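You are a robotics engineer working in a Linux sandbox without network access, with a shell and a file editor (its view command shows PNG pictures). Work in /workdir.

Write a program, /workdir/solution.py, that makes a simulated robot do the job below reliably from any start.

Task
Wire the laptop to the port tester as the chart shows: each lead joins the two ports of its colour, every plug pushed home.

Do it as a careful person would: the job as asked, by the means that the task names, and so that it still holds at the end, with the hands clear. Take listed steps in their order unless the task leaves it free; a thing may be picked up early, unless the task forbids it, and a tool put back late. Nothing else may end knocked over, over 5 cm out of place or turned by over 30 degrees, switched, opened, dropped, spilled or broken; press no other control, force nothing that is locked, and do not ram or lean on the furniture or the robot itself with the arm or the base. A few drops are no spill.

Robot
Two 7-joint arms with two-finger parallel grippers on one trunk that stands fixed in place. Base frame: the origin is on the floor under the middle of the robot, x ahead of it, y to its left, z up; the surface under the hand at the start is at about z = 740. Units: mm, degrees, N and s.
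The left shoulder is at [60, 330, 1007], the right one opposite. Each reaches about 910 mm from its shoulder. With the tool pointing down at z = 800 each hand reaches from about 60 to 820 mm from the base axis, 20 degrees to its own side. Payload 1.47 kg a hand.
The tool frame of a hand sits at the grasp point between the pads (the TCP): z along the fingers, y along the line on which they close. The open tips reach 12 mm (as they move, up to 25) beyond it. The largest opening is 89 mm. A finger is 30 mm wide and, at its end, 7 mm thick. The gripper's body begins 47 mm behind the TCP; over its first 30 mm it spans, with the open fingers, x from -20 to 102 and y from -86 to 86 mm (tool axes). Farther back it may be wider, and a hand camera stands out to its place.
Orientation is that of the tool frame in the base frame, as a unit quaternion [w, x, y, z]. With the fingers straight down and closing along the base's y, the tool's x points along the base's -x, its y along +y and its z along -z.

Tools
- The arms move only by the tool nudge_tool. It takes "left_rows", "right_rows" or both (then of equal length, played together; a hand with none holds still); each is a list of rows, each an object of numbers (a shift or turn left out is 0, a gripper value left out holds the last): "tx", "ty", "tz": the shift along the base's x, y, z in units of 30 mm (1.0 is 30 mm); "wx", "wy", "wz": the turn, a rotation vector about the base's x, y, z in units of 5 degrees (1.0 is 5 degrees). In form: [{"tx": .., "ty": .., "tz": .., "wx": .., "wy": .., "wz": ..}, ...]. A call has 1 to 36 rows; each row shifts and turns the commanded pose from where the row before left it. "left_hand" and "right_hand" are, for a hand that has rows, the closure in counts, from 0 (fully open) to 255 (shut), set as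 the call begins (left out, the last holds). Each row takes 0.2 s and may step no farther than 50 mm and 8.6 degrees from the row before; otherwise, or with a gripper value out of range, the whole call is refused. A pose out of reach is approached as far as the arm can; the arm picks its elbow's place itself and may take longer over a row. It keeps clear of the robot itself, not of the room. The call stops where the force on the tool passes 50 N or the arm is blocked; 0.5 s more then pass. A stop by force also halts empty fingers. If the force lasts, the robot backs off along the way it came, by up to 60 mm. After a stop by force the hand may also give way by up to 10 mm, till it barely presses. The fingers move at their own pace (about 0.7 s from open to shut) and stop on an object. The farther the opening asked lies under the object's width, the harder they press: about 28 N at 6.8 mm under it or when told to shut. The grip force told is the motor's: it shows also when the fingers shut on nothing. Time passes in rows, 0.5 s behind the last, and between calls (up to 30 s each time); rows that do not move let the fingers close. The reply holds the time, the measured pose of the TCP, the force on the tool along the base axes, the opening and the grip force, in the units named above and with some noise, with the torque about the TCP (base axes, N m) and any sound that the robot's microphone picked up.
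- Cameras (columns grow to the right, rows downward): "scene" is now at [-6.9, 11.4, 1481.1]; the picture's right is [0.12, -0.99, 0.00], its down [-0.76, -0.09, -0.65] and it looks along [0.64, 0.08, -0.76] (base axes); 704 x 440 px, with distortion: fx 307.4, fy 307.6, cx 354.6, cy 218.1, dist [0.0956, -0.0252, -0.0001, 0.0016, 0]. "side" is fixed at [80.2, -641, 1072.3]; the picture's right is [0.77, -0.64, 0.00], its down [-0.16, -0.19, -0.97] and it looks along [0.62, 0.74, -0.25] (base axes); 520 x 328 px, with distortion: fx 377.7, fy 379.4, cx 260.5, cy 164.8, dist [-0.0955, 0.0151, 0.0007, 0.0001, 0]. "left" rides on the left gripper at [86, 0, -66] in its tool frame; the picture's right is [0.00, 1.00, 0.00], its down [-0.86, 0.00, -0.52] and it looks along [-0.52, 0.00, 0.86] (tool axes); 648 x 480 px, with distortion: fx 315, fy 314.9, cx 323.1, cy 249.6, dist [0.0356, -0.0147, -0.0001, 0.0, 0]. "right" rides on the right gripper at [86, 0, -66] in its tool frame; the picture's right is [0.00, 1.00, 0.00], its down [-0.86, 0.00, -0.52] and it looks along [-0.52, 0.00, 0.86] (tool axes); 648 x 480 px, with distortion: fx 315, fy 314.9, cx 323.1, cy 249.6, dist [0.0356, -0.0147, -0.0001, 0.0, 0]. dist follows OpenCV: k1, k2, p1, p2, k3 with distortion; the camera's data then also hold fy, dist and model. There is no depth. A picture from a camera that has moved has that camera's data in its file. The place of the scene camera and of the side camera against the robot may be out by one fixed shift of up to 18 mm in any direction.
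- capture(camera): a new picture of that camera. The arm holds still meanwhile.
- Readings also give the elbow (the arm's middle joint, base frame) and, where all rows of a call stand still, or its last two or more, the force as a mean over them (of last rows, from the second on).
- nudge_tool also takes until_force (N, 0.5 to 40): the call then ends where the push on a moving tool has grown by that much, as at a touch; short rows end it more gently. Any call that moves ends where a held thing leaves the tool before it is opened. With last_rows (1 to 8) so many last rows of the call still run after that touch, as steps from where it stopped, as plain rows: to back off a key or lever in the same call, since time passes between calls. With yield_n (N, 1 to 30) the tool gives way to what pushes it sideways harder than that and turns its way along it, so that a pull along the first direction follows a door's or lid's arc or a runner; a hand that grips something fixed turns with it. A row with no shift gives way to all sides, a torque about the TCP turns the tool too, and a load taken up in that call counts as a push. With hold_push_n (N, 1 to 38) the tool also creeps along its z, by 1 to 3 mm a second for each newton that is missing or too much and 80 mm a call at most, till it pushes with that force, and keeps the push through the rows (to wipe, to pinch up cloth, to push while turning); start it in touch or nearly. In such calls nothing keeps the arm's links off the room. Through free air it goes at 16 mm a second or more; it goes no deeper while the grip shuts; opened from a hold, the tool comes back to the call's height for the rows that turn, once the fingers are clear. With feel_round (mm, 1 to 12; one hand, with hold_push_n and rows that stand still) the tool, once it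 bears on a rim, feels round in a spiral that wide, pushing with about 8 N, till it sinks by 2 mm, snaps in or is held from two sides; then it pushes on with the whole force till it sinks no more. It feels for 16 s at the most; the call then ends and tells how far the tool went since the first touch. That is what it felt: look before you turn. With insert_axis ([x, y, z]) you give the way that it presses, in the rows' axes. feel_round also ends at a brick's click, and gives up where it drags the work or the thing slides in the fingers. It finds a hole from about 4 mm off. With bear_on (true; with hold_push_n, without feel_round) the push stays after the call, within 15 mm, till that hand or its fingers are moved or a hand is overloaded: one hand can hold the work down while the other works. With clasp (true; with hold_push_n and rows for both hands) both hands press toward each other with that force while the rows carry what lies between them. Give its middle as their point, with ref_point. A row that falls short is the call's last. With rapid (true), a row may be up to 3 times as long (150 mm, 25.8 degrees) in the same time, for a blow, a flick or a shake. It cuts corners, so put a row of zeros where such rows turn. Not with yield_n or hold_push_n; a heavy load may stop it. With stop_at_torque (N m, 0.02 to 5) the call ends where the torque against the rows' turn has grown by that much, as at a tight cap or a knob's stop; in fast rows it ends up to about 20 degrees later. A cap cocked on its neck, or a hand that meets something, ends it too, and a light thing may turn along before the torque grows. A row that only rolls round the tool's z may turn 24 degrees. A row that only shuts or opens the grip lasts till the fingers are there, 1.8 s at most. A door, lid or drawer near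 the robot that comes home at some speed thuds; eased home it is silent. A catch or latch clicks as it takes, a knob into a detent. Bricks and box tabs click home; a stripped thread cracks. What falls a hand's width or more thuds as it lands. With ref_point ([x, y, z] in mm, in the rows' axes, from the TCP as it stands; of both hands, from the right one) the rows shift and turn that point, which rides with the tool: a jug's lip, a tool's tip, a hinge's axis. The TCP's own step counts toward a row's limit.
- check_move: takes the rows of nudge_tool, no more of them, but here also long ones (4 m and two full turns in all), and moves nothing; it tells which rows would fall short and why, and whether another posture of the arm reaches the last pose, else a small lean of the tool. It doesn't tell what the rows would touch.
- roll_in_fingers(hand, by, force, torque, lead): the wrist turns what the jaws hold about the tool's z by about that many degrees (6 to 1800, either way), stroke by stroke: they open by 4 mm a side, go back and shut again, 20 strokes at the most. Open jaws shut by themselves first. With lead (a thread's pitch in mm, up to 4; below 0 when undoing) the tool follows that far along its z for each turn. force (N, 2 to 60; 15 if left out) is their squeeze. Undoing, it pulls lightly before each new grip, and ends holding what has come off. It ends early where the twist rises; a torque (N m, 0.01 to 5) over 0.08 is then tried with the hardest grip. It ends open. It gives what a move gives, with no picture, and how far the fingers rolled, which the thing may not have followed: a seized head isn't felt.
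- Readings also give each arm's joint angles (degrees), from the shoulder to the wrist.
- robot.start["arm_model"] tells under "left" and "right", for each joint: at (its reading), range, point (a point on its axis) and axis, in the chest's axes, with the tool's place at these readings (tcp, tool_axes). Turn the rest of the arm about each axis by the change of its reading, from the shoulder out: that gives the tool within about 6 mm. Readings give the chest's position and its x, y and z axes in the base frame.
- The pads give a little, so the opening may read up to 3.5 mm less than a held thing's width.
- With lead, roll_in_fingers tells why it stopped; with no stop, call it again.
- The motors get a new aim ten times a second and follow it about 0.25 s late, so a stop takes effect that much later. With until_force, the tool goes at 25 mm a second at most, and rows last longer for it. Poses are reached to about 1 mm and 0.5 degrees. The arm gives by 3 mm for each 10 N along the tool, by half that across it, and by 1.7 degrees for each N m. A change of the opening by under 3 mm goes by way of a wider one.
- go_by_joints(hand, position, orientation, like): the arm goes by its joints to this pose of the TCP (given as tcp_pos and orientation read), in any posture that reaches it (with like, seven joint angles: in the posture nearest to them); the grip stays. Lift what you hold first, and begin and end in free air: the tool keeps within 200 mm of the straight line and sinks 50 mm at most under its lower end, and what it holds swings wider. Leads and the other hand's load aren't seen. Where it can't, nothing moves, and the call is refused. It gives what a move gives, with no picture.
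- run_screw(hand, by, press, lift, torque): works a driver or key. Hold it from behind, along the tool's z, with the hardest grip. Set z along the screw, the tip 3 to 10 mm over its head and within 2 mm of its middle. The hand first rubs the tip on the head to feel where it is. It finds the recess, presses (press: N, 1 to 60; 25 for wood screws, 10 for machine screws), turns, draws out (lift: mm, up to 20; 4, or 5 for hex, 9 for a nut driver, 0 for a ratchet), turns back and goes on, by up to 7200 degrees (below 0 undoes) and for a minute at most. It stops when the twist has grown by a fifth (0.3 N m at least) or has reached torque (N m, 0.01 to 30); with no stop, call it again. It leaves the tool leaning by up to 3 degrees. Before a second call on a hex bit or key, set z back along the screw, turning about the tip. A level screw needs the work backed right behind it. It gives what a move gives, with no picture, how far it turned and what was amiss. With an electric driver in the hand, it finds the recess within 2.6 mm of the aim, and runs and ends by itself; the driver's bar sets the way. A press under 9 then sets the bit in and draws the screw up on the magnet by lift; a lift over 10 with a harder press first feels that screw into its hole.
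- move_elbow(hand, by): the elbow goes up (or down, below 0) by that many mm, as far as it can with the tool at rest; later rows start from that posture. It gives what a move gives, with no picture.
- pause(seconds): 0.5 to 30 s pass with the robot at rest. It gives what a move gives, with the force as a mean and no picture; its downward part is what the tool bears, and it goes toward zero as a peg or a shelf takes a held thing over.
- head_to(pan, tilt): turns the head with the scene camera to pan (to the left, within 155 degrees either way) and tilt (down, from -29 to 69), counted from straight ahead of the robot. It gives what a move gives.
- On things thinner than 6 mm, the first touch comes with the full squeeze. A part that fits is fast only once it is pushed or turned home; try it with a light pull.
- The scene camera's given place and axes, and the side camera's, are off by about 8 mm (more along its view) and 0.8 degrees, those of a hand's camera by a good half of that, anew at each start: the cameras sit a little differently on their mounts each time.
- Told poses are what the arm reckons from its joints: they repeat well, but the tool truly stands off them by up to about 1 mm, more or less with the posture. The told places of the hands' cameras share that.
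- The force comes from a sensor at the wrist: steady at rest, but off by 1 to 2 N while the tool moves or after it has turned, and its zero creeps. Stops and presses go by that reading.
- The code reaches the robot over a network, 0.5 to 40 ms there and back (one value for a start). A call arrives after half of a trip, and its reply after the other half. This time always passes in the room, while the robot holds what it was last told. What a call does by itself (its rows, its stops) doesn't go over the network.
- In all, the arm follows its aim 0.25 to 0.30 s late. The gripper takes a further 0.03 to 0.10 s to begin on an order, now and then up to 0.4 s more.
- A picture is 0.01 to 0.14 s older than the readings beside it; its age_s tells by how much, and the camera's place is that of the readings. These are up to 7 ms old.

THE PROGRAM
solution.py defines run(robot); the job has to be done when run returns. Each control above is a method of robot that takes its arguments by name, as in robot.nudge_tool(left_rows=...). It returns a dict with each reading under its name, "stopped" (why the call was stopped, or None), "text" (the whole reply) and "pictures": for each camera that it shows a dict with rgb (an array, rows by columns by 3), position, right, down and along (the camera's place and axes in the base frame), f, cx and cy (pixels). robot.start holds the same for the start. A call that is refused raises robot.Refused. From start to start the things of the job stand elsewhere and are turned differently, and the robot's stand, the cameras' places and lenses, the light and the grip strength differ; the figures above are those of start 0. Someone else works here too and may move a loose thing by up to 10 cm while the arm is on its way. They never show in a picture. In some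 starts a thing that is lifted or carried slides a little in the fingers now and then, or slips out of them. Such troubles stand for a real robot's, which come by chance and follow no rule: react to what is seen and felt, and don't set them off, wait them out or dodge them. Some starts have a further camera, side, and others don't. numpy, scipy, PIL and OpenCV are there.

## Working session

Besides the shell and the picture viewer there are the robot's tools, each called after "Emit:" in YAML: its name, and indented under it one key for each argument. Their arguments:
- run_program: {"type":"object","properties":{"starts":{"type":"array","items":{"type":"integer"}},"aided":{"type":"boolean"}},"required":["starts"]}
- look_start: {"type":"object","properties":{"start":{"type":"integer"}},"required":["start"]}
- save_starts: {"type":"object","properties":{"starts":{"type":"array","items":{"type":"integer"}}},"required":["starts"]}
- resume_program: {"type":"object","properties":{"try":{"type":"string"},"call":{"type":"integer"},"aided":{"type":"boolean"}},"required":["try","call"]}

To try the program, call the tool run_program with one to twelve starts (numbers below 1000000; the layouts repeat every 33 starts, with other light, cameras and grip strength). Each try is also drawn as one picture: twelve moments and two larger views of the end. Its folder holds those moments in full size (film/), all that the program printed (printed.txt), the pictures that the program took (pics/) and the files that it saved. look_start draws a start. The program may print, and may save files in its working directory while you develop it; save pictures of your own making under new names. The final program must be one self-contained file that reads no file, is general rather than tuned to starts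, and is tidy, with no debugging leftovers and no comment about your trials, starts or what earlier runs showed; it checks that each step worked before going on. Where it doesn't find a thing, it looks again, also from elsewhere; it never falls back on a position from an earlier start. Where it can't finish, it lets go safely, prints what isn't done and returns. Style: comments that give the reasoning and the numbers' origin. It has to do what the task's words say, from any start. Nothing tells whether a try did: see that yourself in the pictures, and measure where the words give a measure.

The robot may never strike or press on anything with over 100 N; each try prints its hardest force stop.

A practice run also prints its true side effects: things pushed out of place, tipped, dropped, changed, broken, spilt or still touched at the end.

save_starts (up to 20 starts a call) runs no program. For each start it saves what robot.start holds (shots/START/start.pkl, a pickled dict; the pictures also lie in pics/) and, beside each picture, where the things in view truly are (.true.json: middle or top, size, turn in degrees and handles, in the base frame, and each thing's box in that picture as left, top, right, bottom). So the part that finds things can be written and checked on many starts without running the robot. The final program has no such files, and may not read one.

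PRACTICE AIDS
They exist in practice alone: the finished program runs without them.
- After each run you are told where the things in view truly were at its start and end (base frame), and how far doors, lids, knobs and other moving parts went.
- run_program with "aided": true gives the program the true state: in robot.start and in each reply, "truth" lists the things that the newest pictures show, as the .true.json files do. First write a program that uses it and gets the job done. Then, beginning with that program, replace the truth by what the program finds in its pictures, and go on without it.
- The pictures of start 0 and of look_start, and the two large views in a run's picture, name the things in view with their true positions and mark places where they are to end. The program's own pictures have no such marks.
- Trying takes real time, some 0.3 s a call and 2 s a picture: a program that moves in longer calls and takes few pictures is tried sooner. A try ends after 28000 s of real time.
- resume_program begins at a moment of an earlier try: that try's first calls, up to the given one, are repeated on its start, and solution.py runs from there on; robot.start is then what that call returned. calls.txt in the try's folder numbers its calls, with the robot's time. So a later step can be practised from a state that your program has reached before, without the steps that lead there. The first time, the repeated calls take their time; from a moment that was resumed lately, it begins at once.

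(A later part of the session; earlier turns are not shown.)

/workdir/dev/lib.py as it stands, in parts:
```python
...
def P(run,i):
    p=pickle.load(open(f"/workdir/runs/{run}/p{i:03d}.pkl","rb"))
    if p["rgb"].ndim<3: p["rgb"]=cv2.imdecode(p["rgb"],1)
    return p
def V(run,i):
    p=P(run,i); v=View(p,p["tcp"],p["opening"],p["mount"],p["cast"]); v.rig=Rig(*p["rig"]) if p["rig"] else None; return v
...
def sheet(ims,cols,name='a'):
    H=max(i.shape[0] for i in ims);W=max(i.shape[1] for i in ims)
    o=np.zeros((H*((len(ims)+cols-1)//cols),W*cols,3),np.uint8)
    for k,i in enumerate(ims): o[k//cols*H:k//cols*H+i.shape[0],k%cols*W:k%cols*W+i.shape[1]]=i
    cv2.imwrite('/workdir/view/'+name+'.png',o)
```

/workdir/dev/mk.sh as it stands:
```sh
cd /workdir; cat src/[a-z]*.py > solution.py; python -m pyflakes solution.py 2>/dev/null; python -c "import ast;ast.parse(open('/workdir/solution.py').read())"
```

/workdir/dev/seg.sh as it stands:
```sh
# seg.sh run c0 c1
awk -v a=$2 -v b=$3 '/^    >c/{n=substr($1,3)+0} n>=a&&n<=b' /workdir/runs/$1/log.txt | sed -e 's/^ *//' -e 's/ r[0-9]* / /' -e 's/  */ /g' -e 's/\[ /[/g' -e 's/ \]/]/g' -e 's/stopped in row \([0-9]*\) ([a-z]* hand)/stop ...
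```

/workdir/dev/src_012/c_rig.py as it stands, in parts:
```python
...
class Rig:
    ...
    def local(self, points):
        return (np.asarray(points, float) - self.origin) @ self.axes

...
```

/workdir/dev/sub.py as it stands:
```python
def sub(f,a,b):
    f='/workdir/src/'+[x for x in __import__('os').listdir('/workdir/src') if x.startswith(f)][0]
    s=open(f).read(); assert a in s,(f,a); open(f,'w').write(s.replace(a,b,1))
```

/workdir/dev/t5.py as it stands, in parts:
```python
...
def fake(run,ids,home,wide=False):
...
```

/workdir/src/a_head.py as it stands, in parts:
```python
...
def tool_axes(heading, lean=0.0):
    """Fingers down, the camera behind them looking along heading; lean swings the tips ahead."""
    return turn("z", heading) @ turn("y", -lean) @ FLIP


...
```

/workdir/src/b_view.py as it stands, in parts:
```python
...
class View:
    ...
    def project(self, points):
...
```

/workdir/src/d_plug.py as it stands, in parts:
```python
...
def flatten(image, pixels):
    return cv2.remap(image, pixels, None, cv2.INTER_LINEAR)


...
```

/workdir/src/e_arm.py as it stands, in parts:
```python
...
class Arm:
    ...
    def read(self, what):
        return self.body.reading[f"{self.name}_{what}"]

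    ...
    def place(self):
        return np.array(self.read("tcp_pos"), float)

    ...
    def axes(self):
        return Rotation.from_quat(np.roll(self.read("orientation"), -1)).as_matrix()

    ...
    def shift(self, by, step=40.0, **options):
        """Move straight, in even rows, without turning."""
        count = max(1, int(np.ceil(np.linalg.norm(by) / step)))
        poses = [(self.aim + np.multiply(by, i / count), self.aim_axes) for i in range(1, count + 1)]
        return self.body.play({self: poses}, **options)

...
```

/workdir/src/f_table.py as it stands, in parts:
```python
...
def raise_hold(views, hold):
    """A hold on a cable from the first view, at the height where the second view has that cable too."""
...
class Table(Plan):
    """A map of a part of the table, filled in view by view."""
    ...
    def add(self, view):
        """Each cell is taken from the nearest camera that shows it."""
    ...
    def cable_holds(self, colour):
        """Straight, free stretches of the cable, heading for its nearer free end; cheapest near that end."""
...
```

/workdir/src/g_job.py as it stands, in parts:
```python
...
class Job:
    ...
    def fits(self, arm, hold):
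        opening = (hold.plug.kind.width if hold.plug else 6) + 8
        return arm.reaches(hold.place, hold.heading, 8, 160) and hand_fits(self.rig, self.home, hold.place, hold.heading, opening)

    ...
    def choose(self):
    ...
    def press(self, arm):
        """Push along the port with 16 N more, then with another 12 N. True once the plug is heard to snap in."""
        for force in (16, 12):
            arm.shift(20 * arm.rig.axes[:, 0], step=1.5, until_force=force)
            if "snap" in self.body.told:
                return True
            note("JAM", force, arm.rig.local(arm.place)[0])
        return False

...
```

View /workdir/view/a.png

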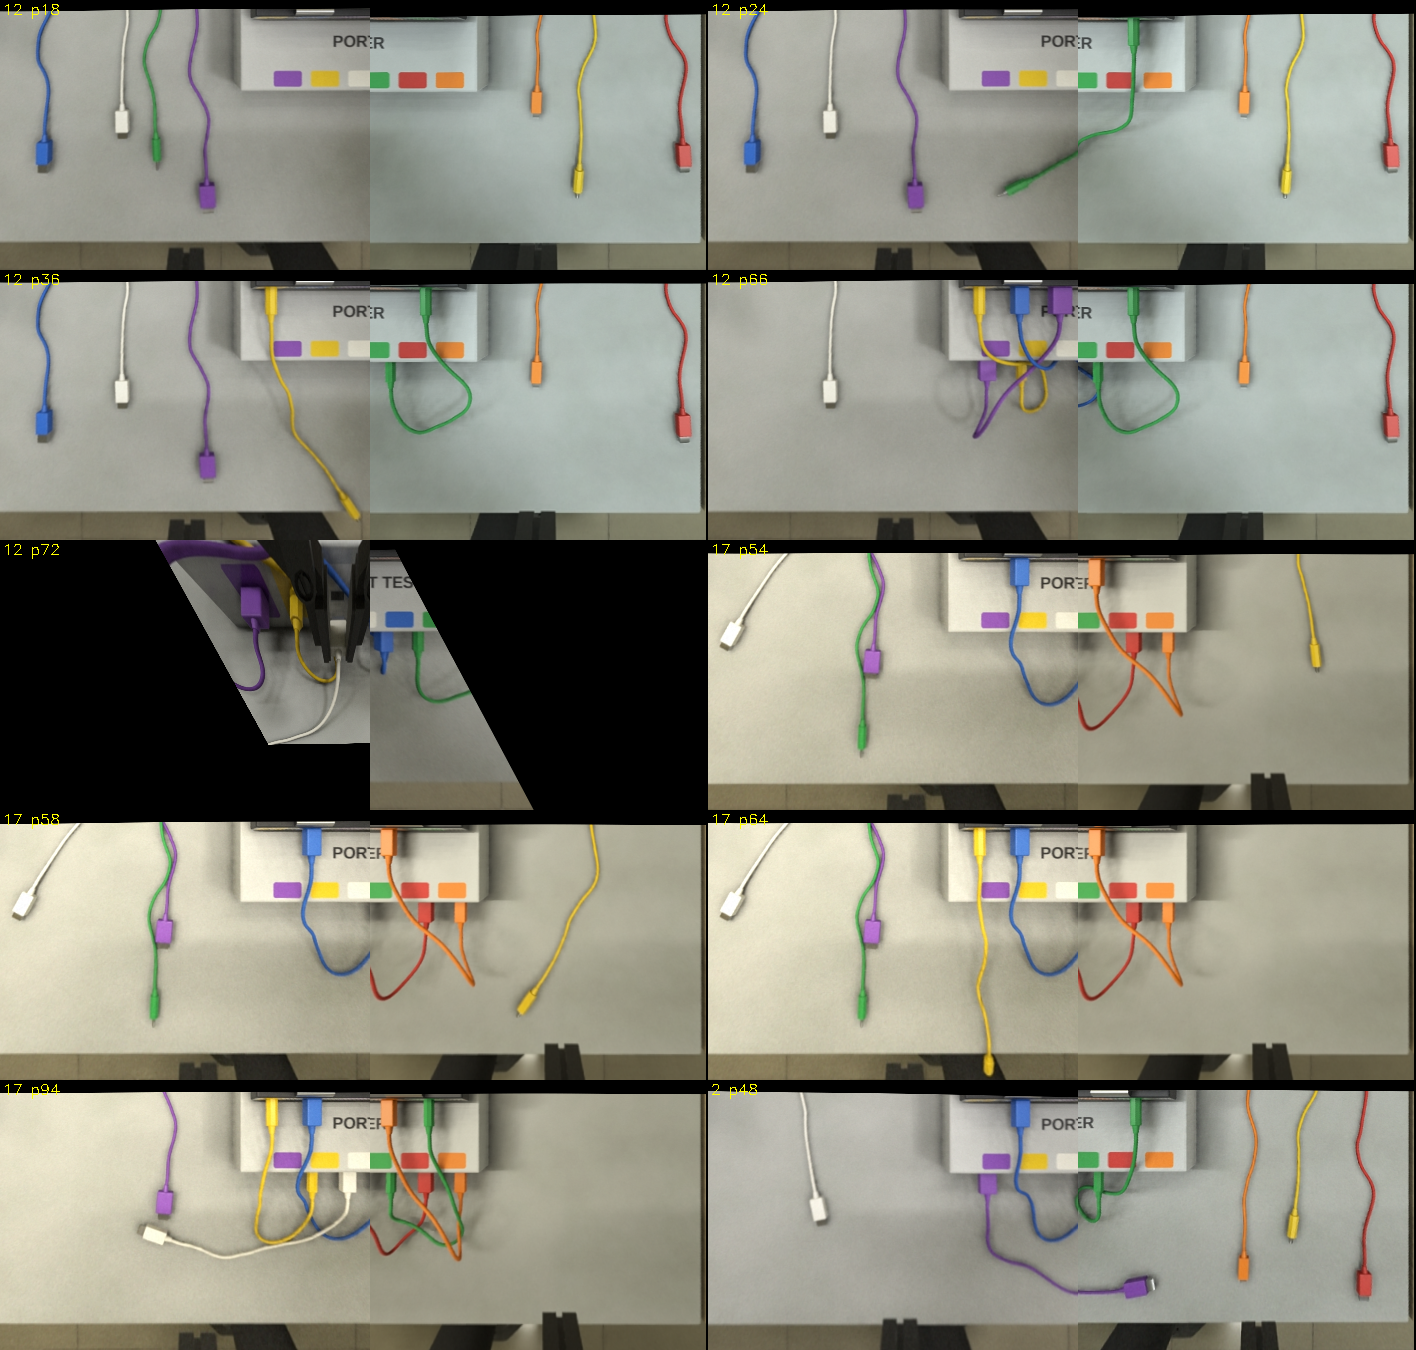

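```bash
cd /workdir && cat > /tmp/e.py <<'E'
exec(open('/workdir/dev/sub.py').read())
sub('g','''        """Push along the port with 16 N more, then with another 12 N. True once the plug is heard to snap in."""
        for force in (16, 12):
            arm.shift(20 * arm.rig.axes[:, 0], step=1.5, until_force=force)''','''        """Push along the port, harder if need be. True once the plug is heard to snap in."""
        for force, step in ((17, 1.5), (30, 1.0)):
            arm.shift(20 * arm.rig.axes[:, 0], step=step, until_force=force)''')
E
python /tmp/e.py; sh dev/mk.sh
```

```text
(no output)
```

Emit:
run_program:
  starts: [3,9,4,21,32,7,16,24]
  aided: true

```text
start 3: the program ran to its end; ended at 782 s after 410 calls; force stops 0; side effects: none; picture: runs/016_start3/film.png
truly, at the start (base frame, mm): yellow lead middle [645.0, -390.0, 743.0]; yellow plug middle [793.0, -354.0, 746.0], turned -76.0 degrees; yellow plug middle [498.0, -427.0, 746.0], turned -76.0 degrees; blue lead middle [713.0, 340.0, 743.0]; blue plug middle [861.0, 301.0, 746.0], turned -104.0 degrees; blue plug middle [563.0, 377.0, 746.0], turned -104.0 degrees; purple lead middle [644.0, 109.0, 744.0]; purple plug middle [795.0, 112.0, 745.0], turned -87.0 degrees; purple plug middle [493.0, 101.0, 745.0], turned -86.0 degrees; red lead middle [731.0, -427.0, 743.0]; red plug middle [879.0, -394.0, 745.0], turned -77.0 degrees; red plug middle [583.0, -461.0, 745.0], turned -77.0 degrees; white lead middle [733.0, 241.0, 743.0]; white plug middle [884.0, 243.0, 745.0], turned -90.0 degrees; white plug middle [581.0, 243.0, 745.0], turned -90.0 degrees; orange lead middle [599.0, -288.0, 743.0]
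truly, at the end (base frame, mm): yellow lead middle [566.0, 13.0, 768.0]; yellow plug middle [597.0, -27.0, 767.0], turned -88.0 degrees; yellow plug middle [677.0, 36.0, 806.0], turned 90.0 degrees; blue lead middle [574.0, -42.0, 770.0]; blue plug middle [598.0, -111.0, 766.0], turned -90.0 degrees; blue plug middle [678.0, -6.0, 806.0], turned 89.0 degrees; purple lead middle [565.0, -25.0, 767.0]; purple plug middle [676.0, -48.0, 806.0], turned -90.0 degrees; purple plug middle [596.0, 15.0, 766.0], turned 90.0 degrees; red lead middle [572.0, -143.0, 772.0]; red plug middle [676.0, -90.0, 806.0], turned -90.0 degrees; red plug middle [596.0, -195.0, 766.0], turned 90.0 degrees; white lead middle [569.0, -114.0, 769.0]; white plug middle [676.0, -132.0, 807.0], turned -90.0 degrees; white plug middle [596.0, -69.0, 767.0], turned 91.0 degrees; orange lead middle [571.0, -229.0, 788.0]
14 home {}

start 9: the program ran to its end; ended at 825 s after 437 calls; force stops 0; side effects: none; picture: runs/016_start9/film.png
truly, at the start (base frame, mm): yellow lead middle [647.0, -309.0, 743.0]; yellow plug middle [796.0, -337.0, 746.0], turned -97.0 degrees; yellow plug middle [498.0, -287.0, 746.0], turned -92.0 degrees; blue lead middle [708.0, 406.0, 743.0]; blue plug middle [860.0, 384.0, 746.0], turned -98.0 degrees; blue plug middle [555.0, 425.0, 746.0], turned -98.0 degrees; purple lead middle [637.0, 234.0, 743.0]; purple plug middle [784.0, 272.0, 745.0], turned -75.0 degrees; purple plug middle [491.0, 192.0, 745.0], turned -75.0 degrees; red lead middle [612.0, -319.0, 744.0]; red plug middle [759.0, -283.0, 745.0], turned -79.0 degrees; red plug middle [466.0, -344.0, 745.0], turned -89.0 degrees; white lead middle [599.0, 300.0, 743.0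]; white plug middle [743.0, 348.0, 745.0], turned -72.0 degrees; white plug middle [455.0, 255.0, 745.0], turned -72.0 degrees; orange lead middle [732.0, -308.0, 744.0]
truly, at the end (base frame, mm): yellow lead middle [566.0, 114.0, 766.0]; yellow plug middle [597.0, 72.0, 766.0], turned -88.0 degrees; yellow plug middle [677.0, 136.0, 806.0], turned 90.0 degrees; blue lead middle [572.0, 58.0, 772.0]; blue plug middle [598.0, -11.0, 766.0], turned -90.0 degrees; blue plug middle [678.0, 94.0, 806.0], turned 89.0 degrees; purple lead middle [568.0, 100.0, 800.0]; purple plug middle [676.0, 52.0, 807.0], turned -91.0 degrees; purple plug middle [595.0, 114.0, 766.0], turned 91.0 degrees; red lead middle [568.0, -22.0, 772.0]; red plug middle [676.0, 10.0, 806.0], turned -90.0 degrees; red plug middle [596.0, -95.0, 766.0], turned 90.0 degrees; white lead middle [563.0, -18.0, 774.0]; white plug middle [676.0, -33.0, 806.0], turned -89.0 degrees; white plug middle [596.0, 31.0, 766.0], turned 90.0 degrees; orange lead middle [563.0, -109.0, 783.0]
14 home {}

start 4: the program ran to its end; ended at 832 s after 434 calls; force stops 0; side effects: none; picture: runs/016_start4/film.png
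truly, at the start (base frame, mm): yellow lead middle [623.0, -317.0, 744.0]; yellow plug middle [769.0, -356.0, 746.0], turned -101.0 degrees; yellow plug middle [479.0, -272.0, 746.0], turned -104.0 degrees; blue lead middle [623.0, 290.0, 743.0]; blue plug middle [776.0, 278.0, 746.0], turned -94.0 degrees; blue plug middle [470.0, 299.0, 746.0], turned -94.0 degrees; purple lead middle [599.0, 147.0, 744.0]; purple plug middle [744.0, 110.0, 746.0], turned -110.0 degrees; purple plug middle [449.0, 157.0, 745.0], turned -91.0 degrees; red lead middle [652.0, -411.0, 743.0]; red plug middle [804.0, -404.0, 745.0], turned -87.0 degrees; red plug middle [501.0, -419.0, 745.0], turned -87.0 degrees; white lead middle [705.0, 136.0, 743.0]; white plug middle [849.0, 179.0, 745.0], turned -77.0 degrees; white plug middle [559.0, 94.0, 745.0], turned -74.0 degrees; orange lead middle [634.0, -315.0, 743.0]
truly, at the end (base frame, mm): yellow lead middle [566.0, 16.0, 768.0]; yellow plug middle [597.0, -27.0, 765.0], turned -91.0 degrees; yellow plug middle [676.0, 36.0, 807.0], turned 90.0 degrees; blue lead middle [568.0, -51.0, 767.0]; blue plug middle [598.0, -111.0, 766.0], turned -90.0 degrees; blue plug middle [678.0, -6.0, 806.0], turned 90.0 degrees; purple lead middle [566.0, -24.0, 766.0]; purple plug middle [676.0, -48.0, 806.0], turned -90.0 degrees; purple plug middle [596.0, 15.0, 766.0], turned 90.0 degrees; red lead middle [569.0, -142.0, 784.0]; red plug middle [677.0, -90.0, 806.0], turned -90.0 degrees; red plug middle [596.0, -195.0, 766.0], turned 90.0 degrees; white lead middle [565.0, -112.0, 769.0]; white plug middle [676.0, -132.0, 806.0], turned -90.0 degrees; white plug middle [596.0, -69.0, 766.0], turned 90.0 degrees; orange lead middle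 [568.0, -225.0, 795.0]
14 home {}

start 21: the program ran to its end; ended at 894 s after 492 calls; force stops 0; side effects: none; picture: runs/016_start21/film.png
truly, at the start (base frame, mm): yellow lead middle [679.0, -395.0, 743.0]; yellow plug middle [830.0, -393.0, 746.0], turned -93.0 degrees; yellow plug middle [531.0, -422.0, 746.0], turned -73.0 degrees; blue lead middle [696.0, 317.0, 743.0]; blue plug middle [849.0, 320.0, 746.0], turned -88.0 degrees; blue plug middle [542.0, 310.0, 746.0], turned -88.0 degrees; purple lead middle [723.0, 119.0, 743.0]; purple plug middle [873.0, 143.0, 745.0], turned -80.0 degrees; purple plug middle [574.0, 91.0, 745.0], turned -80.0 degrees; red lead middle [728.0, -462.0, 743.0]; red plug middle [875.0, -499.0, 745.0], turned -104.0 degrees; red plug middle [581.0, -426.0, 745.0], turned -104.0 degrees; white lead middle [702.0, 239.0, 743.0]; white plug middle [853.0, 223.0, 745.0], turned -97.0 degrees; white plug middle [552.0, 258.0, 745.0], turned -97.0 degrees; orange lead middle [608.0, -356.0, 743.0]
truly, at the end (base frame, mm): yellow lead middle [565.0, 13.0, 768.0]; yellow plug middle [597.0, -27.0, 767.0], turned -89.0 degrees; yellow plug middle [677.0, 36.0, 806.0], turned 90.0 degrees; blue lead middle [577.0, -41.0, 769.0]; blue plug middle [598.0, -111.0, 765.0], turned -90.0 degrees; blue plug middle [678.0, -6.0, 806.0], turned 89.0 degrees; purple lead middle [723.0, 119.0, 743.0]; purple plug middle [873.0, 143.0, 745.0], turned -80.0 degrees; purple plug middle [574.0, 91.0, 745.0], turned -80.0 degrees; red lead middle [569.0, -141.0, 782.0]; red plug middle [676.0, -90.0, 806.0], turned -90.0 degrees; red plug middle [596.0, -195.0, 766.0], turned 90.0 degrees; white lead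 middle [566.0, -114.0, 770.0]; white plug middle [676.0, -132.0, 807.0], turned -90.0 degrees; white plug middle [596.0, -69.0, 766.0], turned 90.0 degrees; orange lead middle [567.0, -222.0, 796.0]
12 home {}

start 32: the program ran to its end; ended at 741 s after 378 calls; force stops 0; side effects: none; picture: runs/016_start32/film.png
truly, at the start (base frame, mm): yellow lead middle [761.0, -351.0, 747.0]; yellow plug middle [908.0, -383.0, 746.0], turned -102.0 degrees; yellow plug middle [612.0, -346.0, 746.0], turned -83.0 degrees; blue lead middle [755.0, 283.0, 743.0]; blue plug middle [901.0, 239.0, 746.0], turned -100.0 degrees; blue plug middle [613.0, 341.0, 746.0], turned -115.0 degrees; purple lead middle [636.0, 105.0, 743.0]; purple plug middle [784.0, 136.0, 745.0], turned -77.0 degrees; purple plug middle [488.0, 69.0, 745.0], turned -76.0 degrees; red lead middle [684.0, -387.0, 743.0]; red plug middle [831.0, -348.0, 745.0], turned -72.0 degrees; red plug middle [535.0, -411.0, 745.0], turned -82.0 degrees; white lead middle [630.0, 284.0, 743.0]; white plug middle [775.0, 239.0, 745.0], turned -106.0 degrees; white plug middle [488.0, 336.0, 745.0], turned -111.0 degrees; orange lead middle [599.0, -294.0, 743.0]
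truly, at the end (base frame, mm): yellow lead middle [574.0, 20.0, 771.0]; yellow plug middle [597.0, -27.0, 766.0], turned -90.0 degrees; yellow plug middle [677.0, 36.0, 806.0], turned 90.0 degrees; blue lead middle [582.0, -39.0, 771.0]; blue plug middle [598.0, -110.0, 766.0], turned -92.0 degrees; blue plug middle [678.0, -6.0, 806.0], turned 90.0 degrees; purple lead middle [566.0, -25.0, 768.0]; purple plug middle [676.0, -48.0, 807.0], turned -90.0 degrees; purple plug middle [596.0, 15.0, 766.0], turned 90.0 degrees; red lead middle [570.0, -155.0, 790.0]; red plug middle [676.0, -90.0, 806.0], turned -90.0 degrees; red plug middle [596.0, -195.0, 766.0], turned 90.0 degrees; white lead middle [564.0, -112.0, 775.0]; white plug middle [676.0, -132.0, 807.0], turned -90.0 degrees; white plug middle [596.0, -69.0, 766.0], turned 90.0 degrees; orange lead middle [567.0, -221.0, 795.0]
12 home {}

start 7: the program ran to its end; ended at 751 s after 388 calls; force stops 0; side effects: none; picture: runs/016_start7/film.png
truly, at the start (base frame, mm): yellow lead middle [691.0, -157.0, 743.0]; yellow plug middle [840.0, -188.0, 746.0], turned -102.0 degrees; yellow plug middle [543.0, -125.0, 746.0], turned -102.0 degrees; blue lead middle [672.0, 479.0, 743.0]; blue plug middle [818.0, 431.0, 746.0], turned -108.0 degrees; blue plug middle [526.0, 525.0, 746.0], turned -108.0 degrees; purple lead middle [662.0, 241.0, 743.0]; purple plug middle [814.0, 250.0, 745.0], turned -86.0 degrees; purple plug middle [512.0, 227.0, 745.0], turned -86.0 degrees; red lead middle [734.0, -362.0, 743.0]; red plug middle [886.0, -367.0, 745.0], turned -92.0 degrees; red plug middle [583.0, -358.0, 745.0], turned -92.0 degrees; white lead middle [625.0, 352.0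, 743.0]; white plug middle [776.0, 361.0, 745.0], turned -87.0 degrees; white plug middle [474.0, 346.0, 745.0], turned -87.0 degrees; orange lead middle [586.0, -103.0, 743.0]
truly, at the end (base frame, mm): yellow lead middle [563.0, 168.0, 768.0]; yellow plug middle [597.0, 123.0, 766.0], turned -90.0 degrees; yellow plug middle [677.0, 186.0, 806.0], turned 90.0 degrees; blue lead middle [565.0, 100.0, 770.0]; blue plug middle [598.0, 39.0, 766.0], turned -90.0 degrees; blue plug middle [679.0, 144.0, 806.0], turned 90.0 degrees; purple lead middle [569.0, 152.0, 796.0]; purple plug middle [676.0, 102.0, 807.0], turned -90.0 degrees; purple plug middle [596.0, 165.0, 765.0], turned 90.0 degrees; red lead middle [564.0, 24.0, 780.0]; red plug middle [677.0, 60.0, 806.0], turned -90.0 degrees; red plug middle [596.0, -45.0, 766.0], turned 90.0 degrees; white lead middle [563.0, 31.0, 774.0]; white plug middle [677.0, 18.0, 806.0], turned -90.0 degrees; white plug middle [597.0, 81.0, 766.0], turned 90.0 degrees; orange lead middle [563.0, -42.0, 772.0]
14 home {}

start 16: the program ran to its end; ended at 817 s after 421 calls; force stops 0; side effects: none; picture: runs/016_start16/film.png
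truly, at the start (base frame, mm): yellow lead middle [695.0, -407.0, 743.0]; yellow plug middle [844.0, -433.0, 746.0], turned -100.0 degrees; yellow plug middle [545.0, -380.0, 746.0], turned -100.0 degrees; blue lead middle [725.0, 337.0, 743.0]; blue plug middle [876.0, 366.0, 746.0], turned -79.0 degrees; blue plug middle [575.0, 305.0, 746.0], turned -79.0 degrees; purple lead middle [640.0, 90.0, 743.0]; purple plug middle [791.0, 93.0, 745.0], turned -88.0 degrees; purple plug middle [488.0, 84.0, 745.0], turned -88.0 degrees; red lead middle [739.0, -463.0, 743.0]; red plug middle [885.0, -505.0, 745.0], turned -106.0 degrees; red plug middle [594.0, -421.0, 745.0], turned -106.0 degrees; white lead middle [596.0, 207.0, 743.0]; white plug middle [747.0, 201.0, 745.0], turned -93.0 degrees; white plug middle [445.0, 216.0, 745.0], turned -93.0 degrees; orange lead middle [620.0, -341.0, 743.0]
truly, at the end (base frame, mm): yellow lead middle [563.0, 19.0, 770.0]; yellow plug middle [597.0, -27.0, 766.0], turned -89.0 degrees; yellow plug middle [677.0, 36.0, 806.0], turned 90.0 degrees; blue lead middle [567.0, -48.0, 767.0]; blue plug middle [598.0, -111.0, 766.0], turned -90.0 degrees; blue plug middle [678.0, -6.0, 806.0], turned 90.0 degrees; purple lead middle [561.0, -26.0, 775.0]; purple plug middle [676.0, -48.0, 807.0], turned -90.0 degrees; purple plug middle [596.0, 15.0, 766.0], turned 90.0 degrees; red lead middle [569.0, -141.0, 776.0]; red plug middle [676.0, -90.0, 807.0], turned -90.0 degrees; red plug middle [596.0, -195.0, 766.0], turned 90.0 degrees; white lead middle [565.0, -108.0, 770.0]; white plug middle [676.0, -132.0, 806.0], turned -90.0 degrees; white plug middle [596.0, -69.0, 766.0], turned 90.0 degrees; orange lead middle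 [565.0, -218.0, 792.0]
14 home {}

start 24: the program ran to its end; ended at 822 s after 424 calls; force stops 0; side effects: none; picture: runs/016_start24/film.png
truly, at the start (base frame, mm): yellow lead middle [697.0, -318.0, 743.0]; yellow plug middle [846.0, -336.0, 746.0], turned -110.0 degrees; yellow plug middle [547.0, -334.0, 746.0], turned -82.0 degrees; blue lead middle [709.0, 387.0, 743.0]; blue plug middle [851.0, 331.0, 746.0], turned -111.0 degrees; blue plug middle [565.0, 440.0, 746.0], turned -111.0 degrees; purple lead middle [592.0, 160.0, 743.0]; purple plug middle [736.0, 206.0, 745.0], turned -72.0 degrees; purple plug middle [449.0, 110.0, 745.0], turned -72.0 degrees; red lead middle [598.0, -298.0, 744.0]; red plug middle [737.0, -354.0, 745.0], turned -119.0 degrees; red plug middle [451.0, -269.0, 745.0], turned -96.0 degrees; white lead middle [679.0, 259.0, 743.0]; white plug middle [823.0, 218.0, 745.0], turned -98.0 degrees; white plug middle [542.0, 324.0, 745.0], turned -114.0 degrees; orange lead middle [600.0, -238.0, 743.0]
truly, at the end (base frame, mm): yellow lead middle [590.0, 67.0, 786.0]; yellow plug middle [597.0, 73.0, 766.0], turned -90.0 degrees; yellow plug middle [677.0, 135.0, 806.0], turned 93.0 degrees; blue lead middle [566.0, 53.0, 768.0]; blue plug middle [598.0, -11.0, 766.0], turned -90.0 degrees; blue plug middle [678.0, 94.0, 806.0], turned 90.0 degrees; purple lead middle [569.0, 101.0, 798.0]; purple plug middle [676.0, 52.0, 806.0], turned -90.0 degrees; purple plug middle [596.0, 114.0, 767.0], turned 91.0 degrees; red lead middle [572.0, -46.0, 770.0]; red plug middle [676.0, 10.0, 806.0], turned -90.0 degrees; red plug middle [596.0, -95.0, 766.0], turned 90.0 degrees; white lead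 middle [570.0, 19.0, 774.0]; white plug middle [675.0, -32.0, 806.0], turned -92.0 degrees; white plug middle [597.0, 31.0, 766.0], turned 90.0 degrees; orange lead middle [564.0, -115.0, 779.0]
14 home {}
```

```bash
cd /workdir; python dev/br.py '016_*'
```

```text
== 016_start16
 | ok l blue L | ok r blue T
p30 c89 r yellow L z0.0 r-0/-0 q0.99 t-0.04 w12.0 SETDOWN | ok l yellow L | ok r yellow T | ok r purple T | ok r purple L
p58 c197 r white T z0.0 r-0/-1 q1.00 t-0.1 w15.9 h(3.6,6)MOVED lay4 h(-2.6,-8)MOVED in4 s-1.1
p64 c221 l white L z0.0 r-0/2 q0.84 t0.6 w15.9 SETDOWN
p68 c237 r white L z0.0 r8/7 q0.94 t1.83 w15.9 h(-0.8,-6) h(-2.2,-14)MOVED in3 s0.7 | ok r red T | ok r red L | ok r orange T | ok r orange L
p98 c354 l green L z0.0 r-1/0 q0.99 t0.6 w10.8 SETDOWN | ok r green L
p108 c394 r green T z0.0 r-1/0 q0.98 t0.0 w10.8 h(1.2,6) h(1.6,1)MOVED in8 s-1.9
== 016_start21
 | ok r green L | ok r green T | ok l blue L
p36 c114 r blue T z0.0 r-0/-2 q0.89 t0.0 w14.7 h(0.2,-3) h(0.6,2) in6 JAM 17 -22.45 s-3.8 | ok l white T | ok r white L | ok r red T | ok r red L | ok r orange T | ok r orange L
p78 c277 r yellow L z0.0 r-1/0 q0.97 t-0.03 w11.9 SETDOWN | ok l yellow L | ok r yellow T
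p98 c346 l purple T CABLE GONE
p105 c361 l purple T CABLE GONE
p112 c375 l purple T CABLE GONE
p119 c389 l purple T CABLE GONE
p126 c403 l purple T CABLE GONE
p133 c418 l purple T CABLE GONE
p140 c432 l purple T CABLE GONE
p147 c446 l purple T CABLE GONE
p154 c460 l purple T CABLE GONE
p161 c474 l purple T CABLE GONE
== 016_start24
 | ok l blue L | ok r blue T | ok r red T | ok r red L | ok r orange T | ok r orange L
p54 c180 l green L z0.0 r0/-0 q1.00 t0.1 w10.8 SETDOWN | ok r green L | ok r green T
p70 c241 l white T z0.0 r-1/1 q1.00 t-0.0 w16.0 h(0.4,1) lay15 UNDER h(0.2,-1) in3 s0.0 | ok l white L
p83 c291 r yellow L z0.0 r-1/0 q0.98 t-0.12 w12.0 SETDOWN
p87 c307 l yellow L z0.6 r-1/-0 q0.99 t-0.31 w11.6 h(0.0,-2) lay15 UNDER h(0.0,-0) in3 s1.0 | ok l yellow T | ok l purple T
p106 c379 l purple L z0.9 r1/-0 q0.98 t-0.82 w20.0 h(-0.4,-1) h(-0.4,-2) in-1 in10 s-0.5 t0.25 w10.8 JAM 17 -29.25 JAM 30 -21.35
== 016_start3

p18 c43 l blue L z0.3 r1/2 q0.99 t-0.46 w15.2 h(-0.4,-4) lay13 h(-1.6,-7)MOVED in5 s2.3 | ok r blue T
p30 c88 l purple T z0.3 r1/1 q0.98 t-0.61 w19.9 h(-0.8,-4) lay18 UNDER h(-0.4,-4) in3 s-0.7 | ok r purple L
p43 c137 l white T z0.0 r-0/-3 q1.00 t-0.1 w16.0 h(1.4,0)MOVED lay9 h(0.2,0) in1 in12 s-3.4 | ok r white L | ok r red T | ok r red L
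p67 c231 r yellow L z0.3 r0/0 q0.98 t-0.19 w11.7 SETDOWN | ok l yellow L | ok r yellow T | ok r orange T | ok r orange L
p95 c341 l green L z0.1 r-0/-0 q0.99 t-0.23 w10.9 SETDOWN
p99 c357 r green L z0.7 r-1/-0 q1.00 t-0.39 w10.9 h(0.2,1) lay16 UNDER h(0.2,1) in7 s-0.6 | ok r green T
== 016_start32
 | ok l blue L | ok r blue T
p30 c92 r yellow L z0.0 r-0/-0 q0.95 t-0.1 w12.0 SETDOWN | ok l yellow L | ok r yellow T
p46 c155 r red T z0.0 r-1/-1 q0.90 t-0.3 w16.0 h(0.2,-2) lay16 UNDER h(0.6,-2) in3 s0.5 | ok r red L | ok r orange T
p65 c227 r orange L z0.0 r-0/-3 q0.91 t0.0 w13.2 h(0.6,2) h(-0.2,8)MOVED in0 in11 s-3.7 | ok l white T | ok r white L
p83 c296 l purple T z1.0 r0/0 q0.98 t-1.22 w19.9 h(-0.6,-3) lay17 UNDER h(-0.2,-2) in-0 in9 s-0.3
p90 c323 l purple L z1.7 r-1/-0 q0.99 t-0.17 w19.9 SETDOWN | ok r purple L
== 016_start4
 | ok r green L | ok r green T | ok l purple T
p44 c134 l purple L z0.2 r-1/-1 q0.98 t-0.27 w20.0 SETDOWN | ok r purple L
p54 c173 r yellow L z0.0 r-1/0 q0.98 t-0.3 w11.6 SETDOWN | ok l yellow L | ok r yellow T | ok l blue L | ok r blue T
p82 c284 r white T z0.0 r-0/-0 q0.95 t-0.4 w15.9 h(0.6,-1) lay4 UNDER h(0.8,0) in4 s-0.4 | ok r white L | ok r red T | ok r red L
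p107 c379 r orange T z0.7 r1/34 q0.95 t-0.81 w13.3 h(-0.2,1) lay16 UNDER h(0.4,2) in2 in8 s-1.2 | ok r orange L
== 016_start7

p18 c43 l green L z1.1 r-0/-0 q1.00 t-0.67 w10.8 SETDOWN
p22 c59 r green L z0.4 r-1/0 q0.98 t-0.44 w10.8 h(0.0,18)MOVED lay1 h(1.8,-14)MOVED in8 s-2.0 | ok l green T | ok r orange T | ok l orange L
p46 c152 l yellow L z0.0 r-1/0 q0.97 t0.3 w12.0 h(0.0,1) lay3 UNDER h(0.4,1) in6 s-1.1 | ok r yellow T | ok l blue L | ok r blue T
p71 c244 l white T z0.0 r0/-0 q1.00 t0.1 w16.0 h(3.8,6)MOVED lay32 h(-2.8,-2)MOVED in5 s-1.6 | ok r white L | ok l purple T | ok l purple L
p95 c335 r red T z0.5 r3/32 q0.88 t-0.45 w16.0 h(-1.0,-3) lay34 h(-2.2,-9)MOVED in-1 in7 s1.5 | ok l red L
== 016_start9

p18 c43 l blue L z1.0 r1/2 q0.95 t-1.06 w15.1 h(-0.8,-5) lay1 h(-1.2,2) in5 JAM 17 56.35 s-0.5 | ok r blue T
p30 c90 r red T z0.0 r1/0 q0.96 t-0.4 w15.8 h(-0.2,-4) lay33 UNDER h(0.0,-1) in3 s0.4 | ok l red L | ok r white T | ok r white L
p55 c184 r yellow L z0.0 r-1/0 q0.99 t-0.1 w11.9 SETDOWN
p59 c200 r orange T z0.9 r-3/0 q0.95 t-0.96 w13.3 h(0.8,3) lay20 UNDER h(0.6,-0) in2 in8 s-1.1 | ok r orange L
p72 c249 l yellow L z0.0 r-1/-0 q0.98 t-0.1 w11.9 h(0.4,1) lay15 UNDER h(0.4,-1) in5 s-0.5 | ok r yellow T
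p85 c297 l purple T z0.7 r-0/2 q0.97 t-1.01 w20.2 h(0.0,-4) lay15 UNDER h(-3.0,3)MOVED in2 in8 s0.6 | ok l purple L
p98 c346 l green L CABLE GONE
p105 c360 l green L CABLE t-0.1 w3.2 SETDOWN | ok r green L | ok r green T
```

```bash
cd /workdir && grep -E '# (survey|options)' runs/016_start21/log.txt | sed 's/np.float64//g' | sed -n '1,2p;27,30p' | cut -c1-420; grep -E '# (survey|options)' runs/016_start32/log.txt | sed -n '1,2p;27,40p' | cut -c1-420; grep -A22 '# inspect' runs/016_start24/log.txt | cut -c1-170 | head -30; cat > /tmp/a.py <<'E'
exec(open('/workdir/dev/lib.py').read())
ims=[P(r,i)['rgb'][:,:,::-1] for r,i in (('016_start21',97),('016_start32',101),('016_start24',113),('016_start24',116))]
sheet(ims,2)
E
python /tmp/a.py
```

```text
# survey purple(872,143,h10 q0.95 c0.00) purple(574,91,h190 q1.00 c0.00) white(552,258,h174 q1.00 c0.00) white(851,224,h-6 q1.00 c0.00) blue(544,310,h185 q0.98 c0.00) blue(847,321,h1 q0.98 c0.00) green(448,167,h185 q1.00 c0.00) green(750,197,h5 q0.99 c0.00) yellow(830,-394,h-4 q1.00 c0.00) yellow(531,-422,h197 q0.98 c0.00) red(874,-500,h346 q1.00 c0.00) red(582,-426,h164 q0.95 c0.07) orange(754,-318,h14 q0.99 c0.00) 
# options yellow/r/c 112.7 white/l/p 104.1 blue/l/p 85.0 green/l/p 86.7 green/r/p 81.6 red/r/p 119.6 orange/r/p 108.2 {'purple': 6.0, 'yellow': 0.0, 'white': 11.0, 'blue': 3.0, 'green': 0.0, 'red': 24.0, 'orange': 27.0}
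# survey purple(574,91,h190 q0.99 c0.00)
# options {'purple': 0.0}
# survey purple(872,144,h10 q0.98 c0.00) purple(574,92,h190 q1.00 c0.00)
# options purple/l/c 116.3 {'purple': 0.0}
# survey purple(489,69,h194 q0.99 c0.00) purple(783,136,h13 q0.98 c0.08) white(935,131,h92 q0.71 c0.04) white(773,238,h343 q1.00 c0.00) blue(898,239,h350 q1.00 c0.00) green(861,175,h19 q1.00 c0.00) green(587,53,h211 q1.00 c0.00) yellow(909,-382,h348 q1.00 c0.00) yellow(614,-345,h188 q0.99 c0.00) red(832,-348,h19 q1.00 c0.15) red(537,-412,h187 q0.90 c0.00) orange(749,-328,h343 q0.97 c0.11) white(489,334,h159 q0.99 c0.
# options purple/l/p 96.3 purple/r/p 105.6 yellow/r/p 85.5 white/l/p 100.5 blue/l/p 84.5 green/l/c 128.9 red/r/p 114.2 orange/l/p 114.0 orange/r/p 108.2 {'purple': 14.0, 'yellow': 0.0, 'white': 11.0, 'blue': 3.0, 'green': 0.0, 'red': 32.0, 'orange': 27.0}
# survey purple(463,216,h85 q0.99 c0.00) green(578,51,h206 q1.00 c0.00)
# options purple/l/p 36.7 purple/r/p 29.9 {'green': 0.0}
# survey green(578,51,h206 q1.00 c0.00)
# options {'green': 0.0}
# survey green(577,51,h206 q1.00 c0.05) green(859,161,h14 q1.00 c0.00)
# options {'green': 0.0}
# inspect {('tester', 'green'): np.float64(9.25)}
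    >c408 t780 r1254 r [580.7 -52.7 800.3] h0 e [-0.1 -0.4 -0.6] [-0.1  0.1 -0.1] F [-2.6, 1.3, -1.9] w 18.0 [  12   36   19   98  -15   49 -143] 
    >c409 t783 r1259 r [580.7 -52.8 786.6] h0 e [-0.3 -0.7  0.4] [-0.1  0.1 -0.1] F [0.0, -0.1, 0.3] w 18.4 [  12   37   19   98  -16   48 -142] 
    >c410 t784 r1262 r [580.6 -53.  786.7] h0 e [-0.2 -0.   0.6] [ 0.   0.1 -0.1] F [-0.9, 1.5, 0.2] w 10.8 [  12   37   19   98  -15   48 -142] 
# grasp green touched 0.25 w 10.8 22.8 21.3
    >c411 t786 r1267 r [600.6 -52.9 786.9] h0 e [-19.9   0.3  -0.9] [-0.1  0.6  0.2] F [0.1, 0.9, 0.0] w 10.8 [  12   38   19   97  -15   49 -143] stopped in row 8 (right
# JAM 17 -29.25
    >c412 t791 r1275 r [600.7 -52.5 786. ] h0 e [-12.1   0.3  -2.5] [-0.3  1.4  0.1] F [-23.9, -4.3, 5.6] w 10.8 [  12   40   19   93  -15   51 -144] 
# JAM 30 -21.35
    >c413 t791 r1277 r [588.1 -52.2 783.5] h0 e [0.5 0.  0. ] [-0.  0.  0.] F [-23.8, -4.2, 5.5] w 10.8 [  12   40   19   93  -15   51 -144] 
    >c414 t793 r1281 r [588.2 -52.2 783.5] h0 e [ 0.4 -0.1  0.2] [-0.1 -0.   0. ] F [-0.7, 0.2, 0.6] w 17.6 [  12   40   19   93  -15   52 -144] 
    >c415 t795 r1283 r [588.3 -52.2 890.3] h0 e [13.1 -1.1  3.5] [ 0.4 -1.8 -0.1] F [-0.3, 0.0, 0.1] w 17.6 [  10   32   22   88  -12   63 -146] 
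    >c416 t800 r1286 r [ 400. -560. 1020.] h-160 e [-0.6 -0.2 -0.2] [ 0.  -0.1  0. ] F [2.3, -1.1, 2.2] w 17.6 [-26 -13  -7 122  -2  71 -53] 
    >c417 t805 r1291 l [644.9  83.9 920.3] h5 e [-0.8  0.  -1.2] [0.1 0.3 0.2] F [0.6, -0.4, 0.0] w 79.6 [  20   35    4   76   -2   69 -151] 
  pic p114 left
    >c419 t807 r1293 l [644.9  -1.1 920.3] h5 e [-0.4  0.4 -1.2] [0.1 0.3 0.2] F [0.7, -0.5, -0.3] w 79.6 [  27   46    5   59   -4   76 -144] 
  pic p115 left
    >c421 t812 r1298 l [ 400.  560. 1020.] h160 e [-0.2  0.7 -0.8] [-0.  -0.1  0.2] F [6.3, -6.4, -4.2] w 79.6 [ -5 -14 -26 122  -7  71 -48] 
    >c422 t817 r1302 r [644.9 -86.1 920.3] h-5 e [-1.2 -0.8 -1.1] [ 0.1 -0.1 -0. ] F [0.3, -0.2, 0.3] w 79.2 [   9   36   20   77  -12   69 -146] 
  pic p116 right
# inspect {}
    >c424 t822 r1308 r [ 400. -560. 1020.] h-160 e [-1.2 -0.8 -0.6] [ 0.1  0.2 -0.4] F [2.1, -0.9, 1.8] w 79.6 [-25 -13  -8 122  -2  71 -52] 
```

View /workdir/view/a.png

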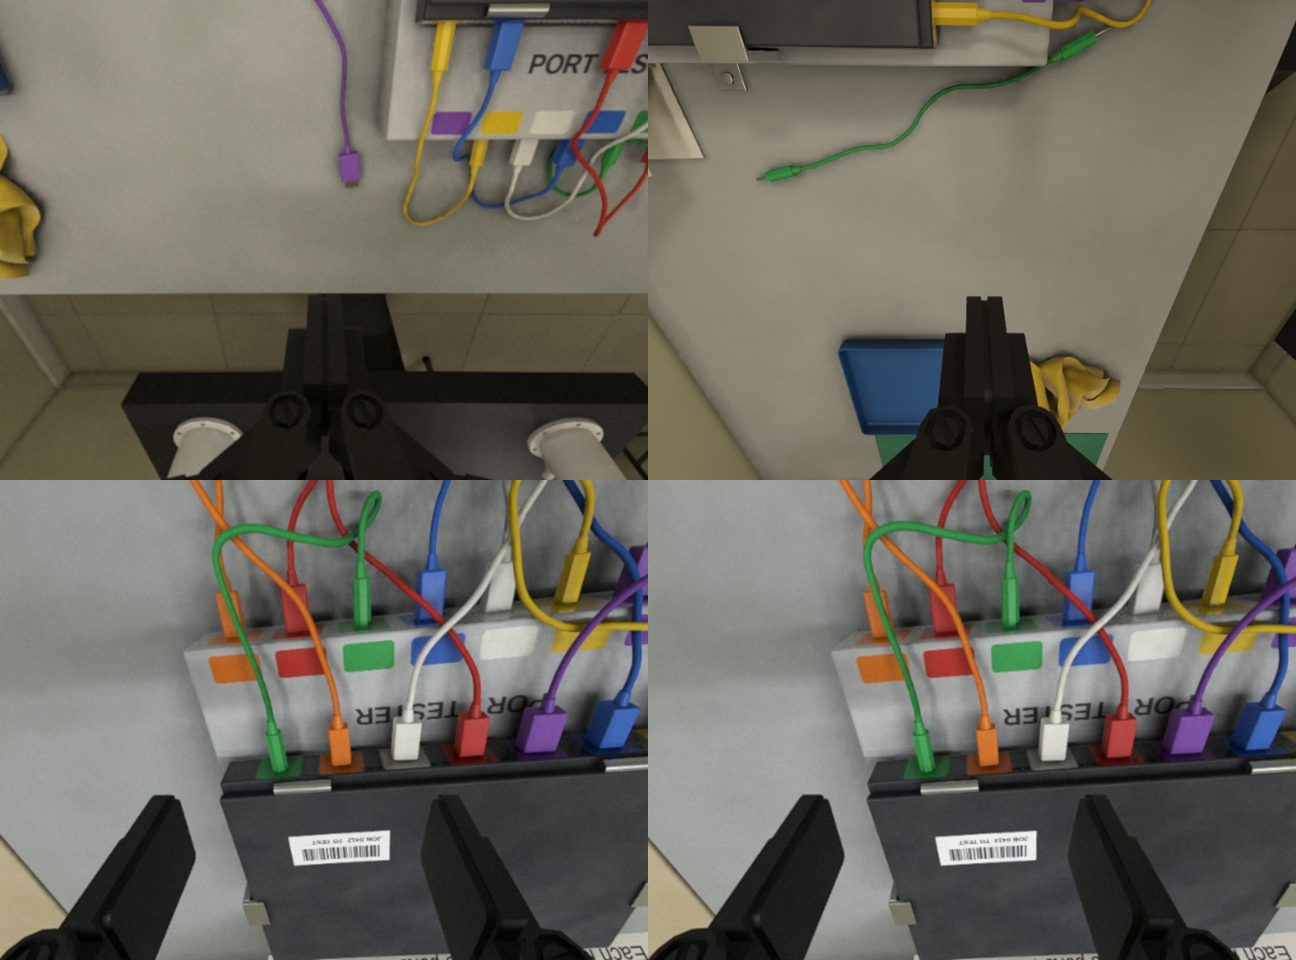

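```bash
cd /workdir && sh dev/seg.sh 016_start21 348 354 150; cat > /tmp/a.py <<'E'
__name__='x'
exec(open('/workdir/dev/t5.py').read())
run='016_start21'; home=set(map(tuple,P(run,98)['state']['home']))
j=fake(run,(95,96,97,98),home,True); a,h=j.choose(); print(h)
vs=[V(run,99),V(run,100)]
near=Table(vs[0].rig,home,*[(c-130,c+130) for c in h.place[:2]]); near.add(vs[0])
for x in near.cable_holds('purple')[:60:4]: print(j.rig.local(x.place),round(x.heading),round(x.cost),raise_hold(vs,x) is not None,j.fits(a,x))
sheet([v.picture['rgb'][:,:,::-1] for v in vs],2)
E
python /tmp/a.py
```

```text
>c349 t680 r [400. -560. 1020.] h-160 e [-0.2 -0.1 -0.4] [-0.1 -0. 0.1] F [2.5, -1.2, 0.8] w 0.0 [-20 -13 -13 122 -3 71 -52] 
>c350 t686 l [728.7 113.7 875.1] h12 e [-1.6 0.9 -0.2] [-0.1 -0. 0.2] F [0.5, -0.4, 0.2] w 24.8 [1 63 44 45 -39 82 -137] 
pic p099 left
>c352 t687 l [719.9 203.3 875.1] h19 e [-1.2 0.5 -0.4] [0.1 0.1 -0.1] F [0.2, 0.0, -0.2] w 24.8 [-14 55 47 63 -39 76 -133] 
pic p100 left
# SETBACK it is no longer where it was seen
pic p101 left
['purple(872,144,h10 q0.97 c0.00)', 'purple(575,92,h190 q1.00 c0.00)']
  # cover {('red', 'white'): 128, ('white', 'red'): 13, ('orange', 'red'): 65, ('red', 'orange'): 2}
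  # options purple/l/c 116.2 {'purple': 0.0}
Hold(colour='purple', place=array([734.06, 132.17, 740.3 ]), heading=np.float64(5.674772293473241), plug=None, cost=np.float64(33.68016103591001))
[ 44.05 210.85  -0.  ] 178 25 True False
[ 38.07 211.03  -0.  ] 177 26 True False
[230.03 248.03  -0.  ] 10 26 True False
[ 56.52 211.4   -0.  ] -174 26 True False
[ 25.92 211.17  -0.  ] -180 27 True False
[219.42 246.17  -0.  ] 10 27 True False
[ 66.49 213.79  -0.  ] -161 27 True False
[ 71.18 215.62  -0.  ] -155 28 True False
[206.45 243.92  -0.  ] 10 28 True False
[201.42 243.02  -0.  ] 11 29 True False
[ 85.14 223.64  -0.  ] -146 29 True False
[193.25 241.65  -0.  ] 9 30 True False
[188.44 240.94  -0.  ] 8 30 True False
[182.29 240.33  -0.  ] 5 31 True False
[176.98 240.05  -0.  ] 2 31 True False
```

View /workdir/view/a.png

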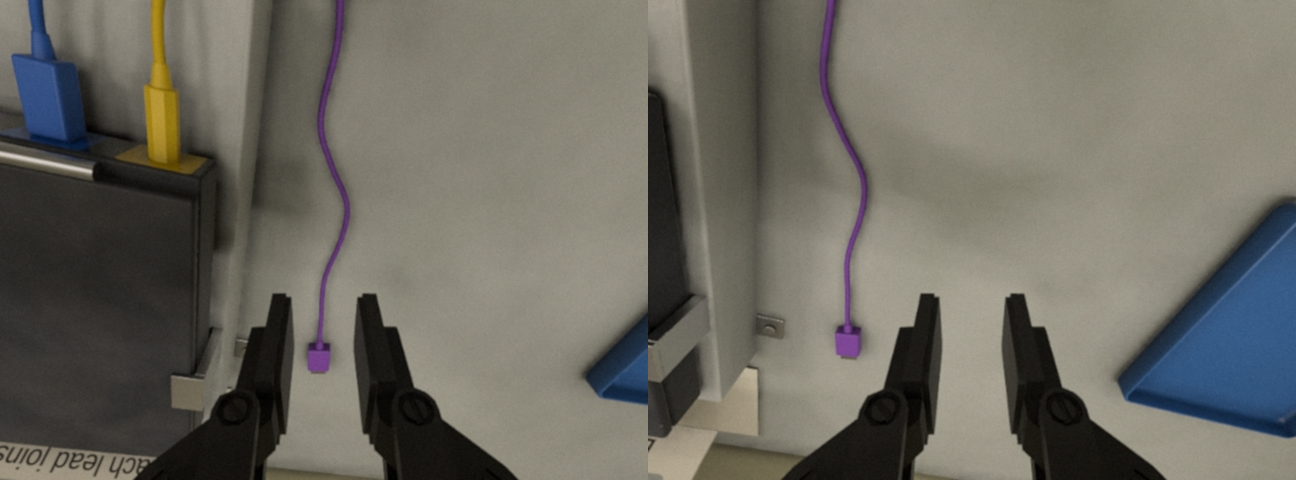

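```bash
cd /workdir && cat > /tmp/a.py <<'E'
exec(open('/workdir/dev/lib.py').read())
v=V('016_start21',100); ims=[]
for x in (13,-13):
    z,y=np.meshgrid(np.arange(35,-50,-.15),np.arange(0,70,.15),indexing='ij')
    pts=v.tcp+np.stack([z*0+x,y,z],-1)@v.tool_axes.T
    im=flatten(v.picture['rgb'],v.project(pts).astype(np.float32))[:,:,::-1]
    im=np.ascontiguousarray(np.clip(255*(im/255.)**.5,0,255).astype(np.uint8))
    for h in range(0,75,10): r=int((35-25.3+h)/.15); cv2.line(im,(0,r),(470,r),(0,255,255),1); cv2.putText(im,str(h),(2,r-2),0,.4,(0,0,255))
    for t in range(0,55,10): c=int((12.4+t)/.15); cv2.line(im,(c,0),(c,600),(0,255,255),1); cv2.putText(im,str(t),(c+2,12),0,.4,(0,0,255))
    ims.append(im)
a=cv2.imread('/workdir/start0/pics/000_side.png'); ims.append(cv2.resize(a[0:140,150:270],None,fx=4,fy=4,interpolation=cv2.INTER_CUBIC))
sheet(ims,3)
E
python /tmp/a.py
```

```text
(no output)
```

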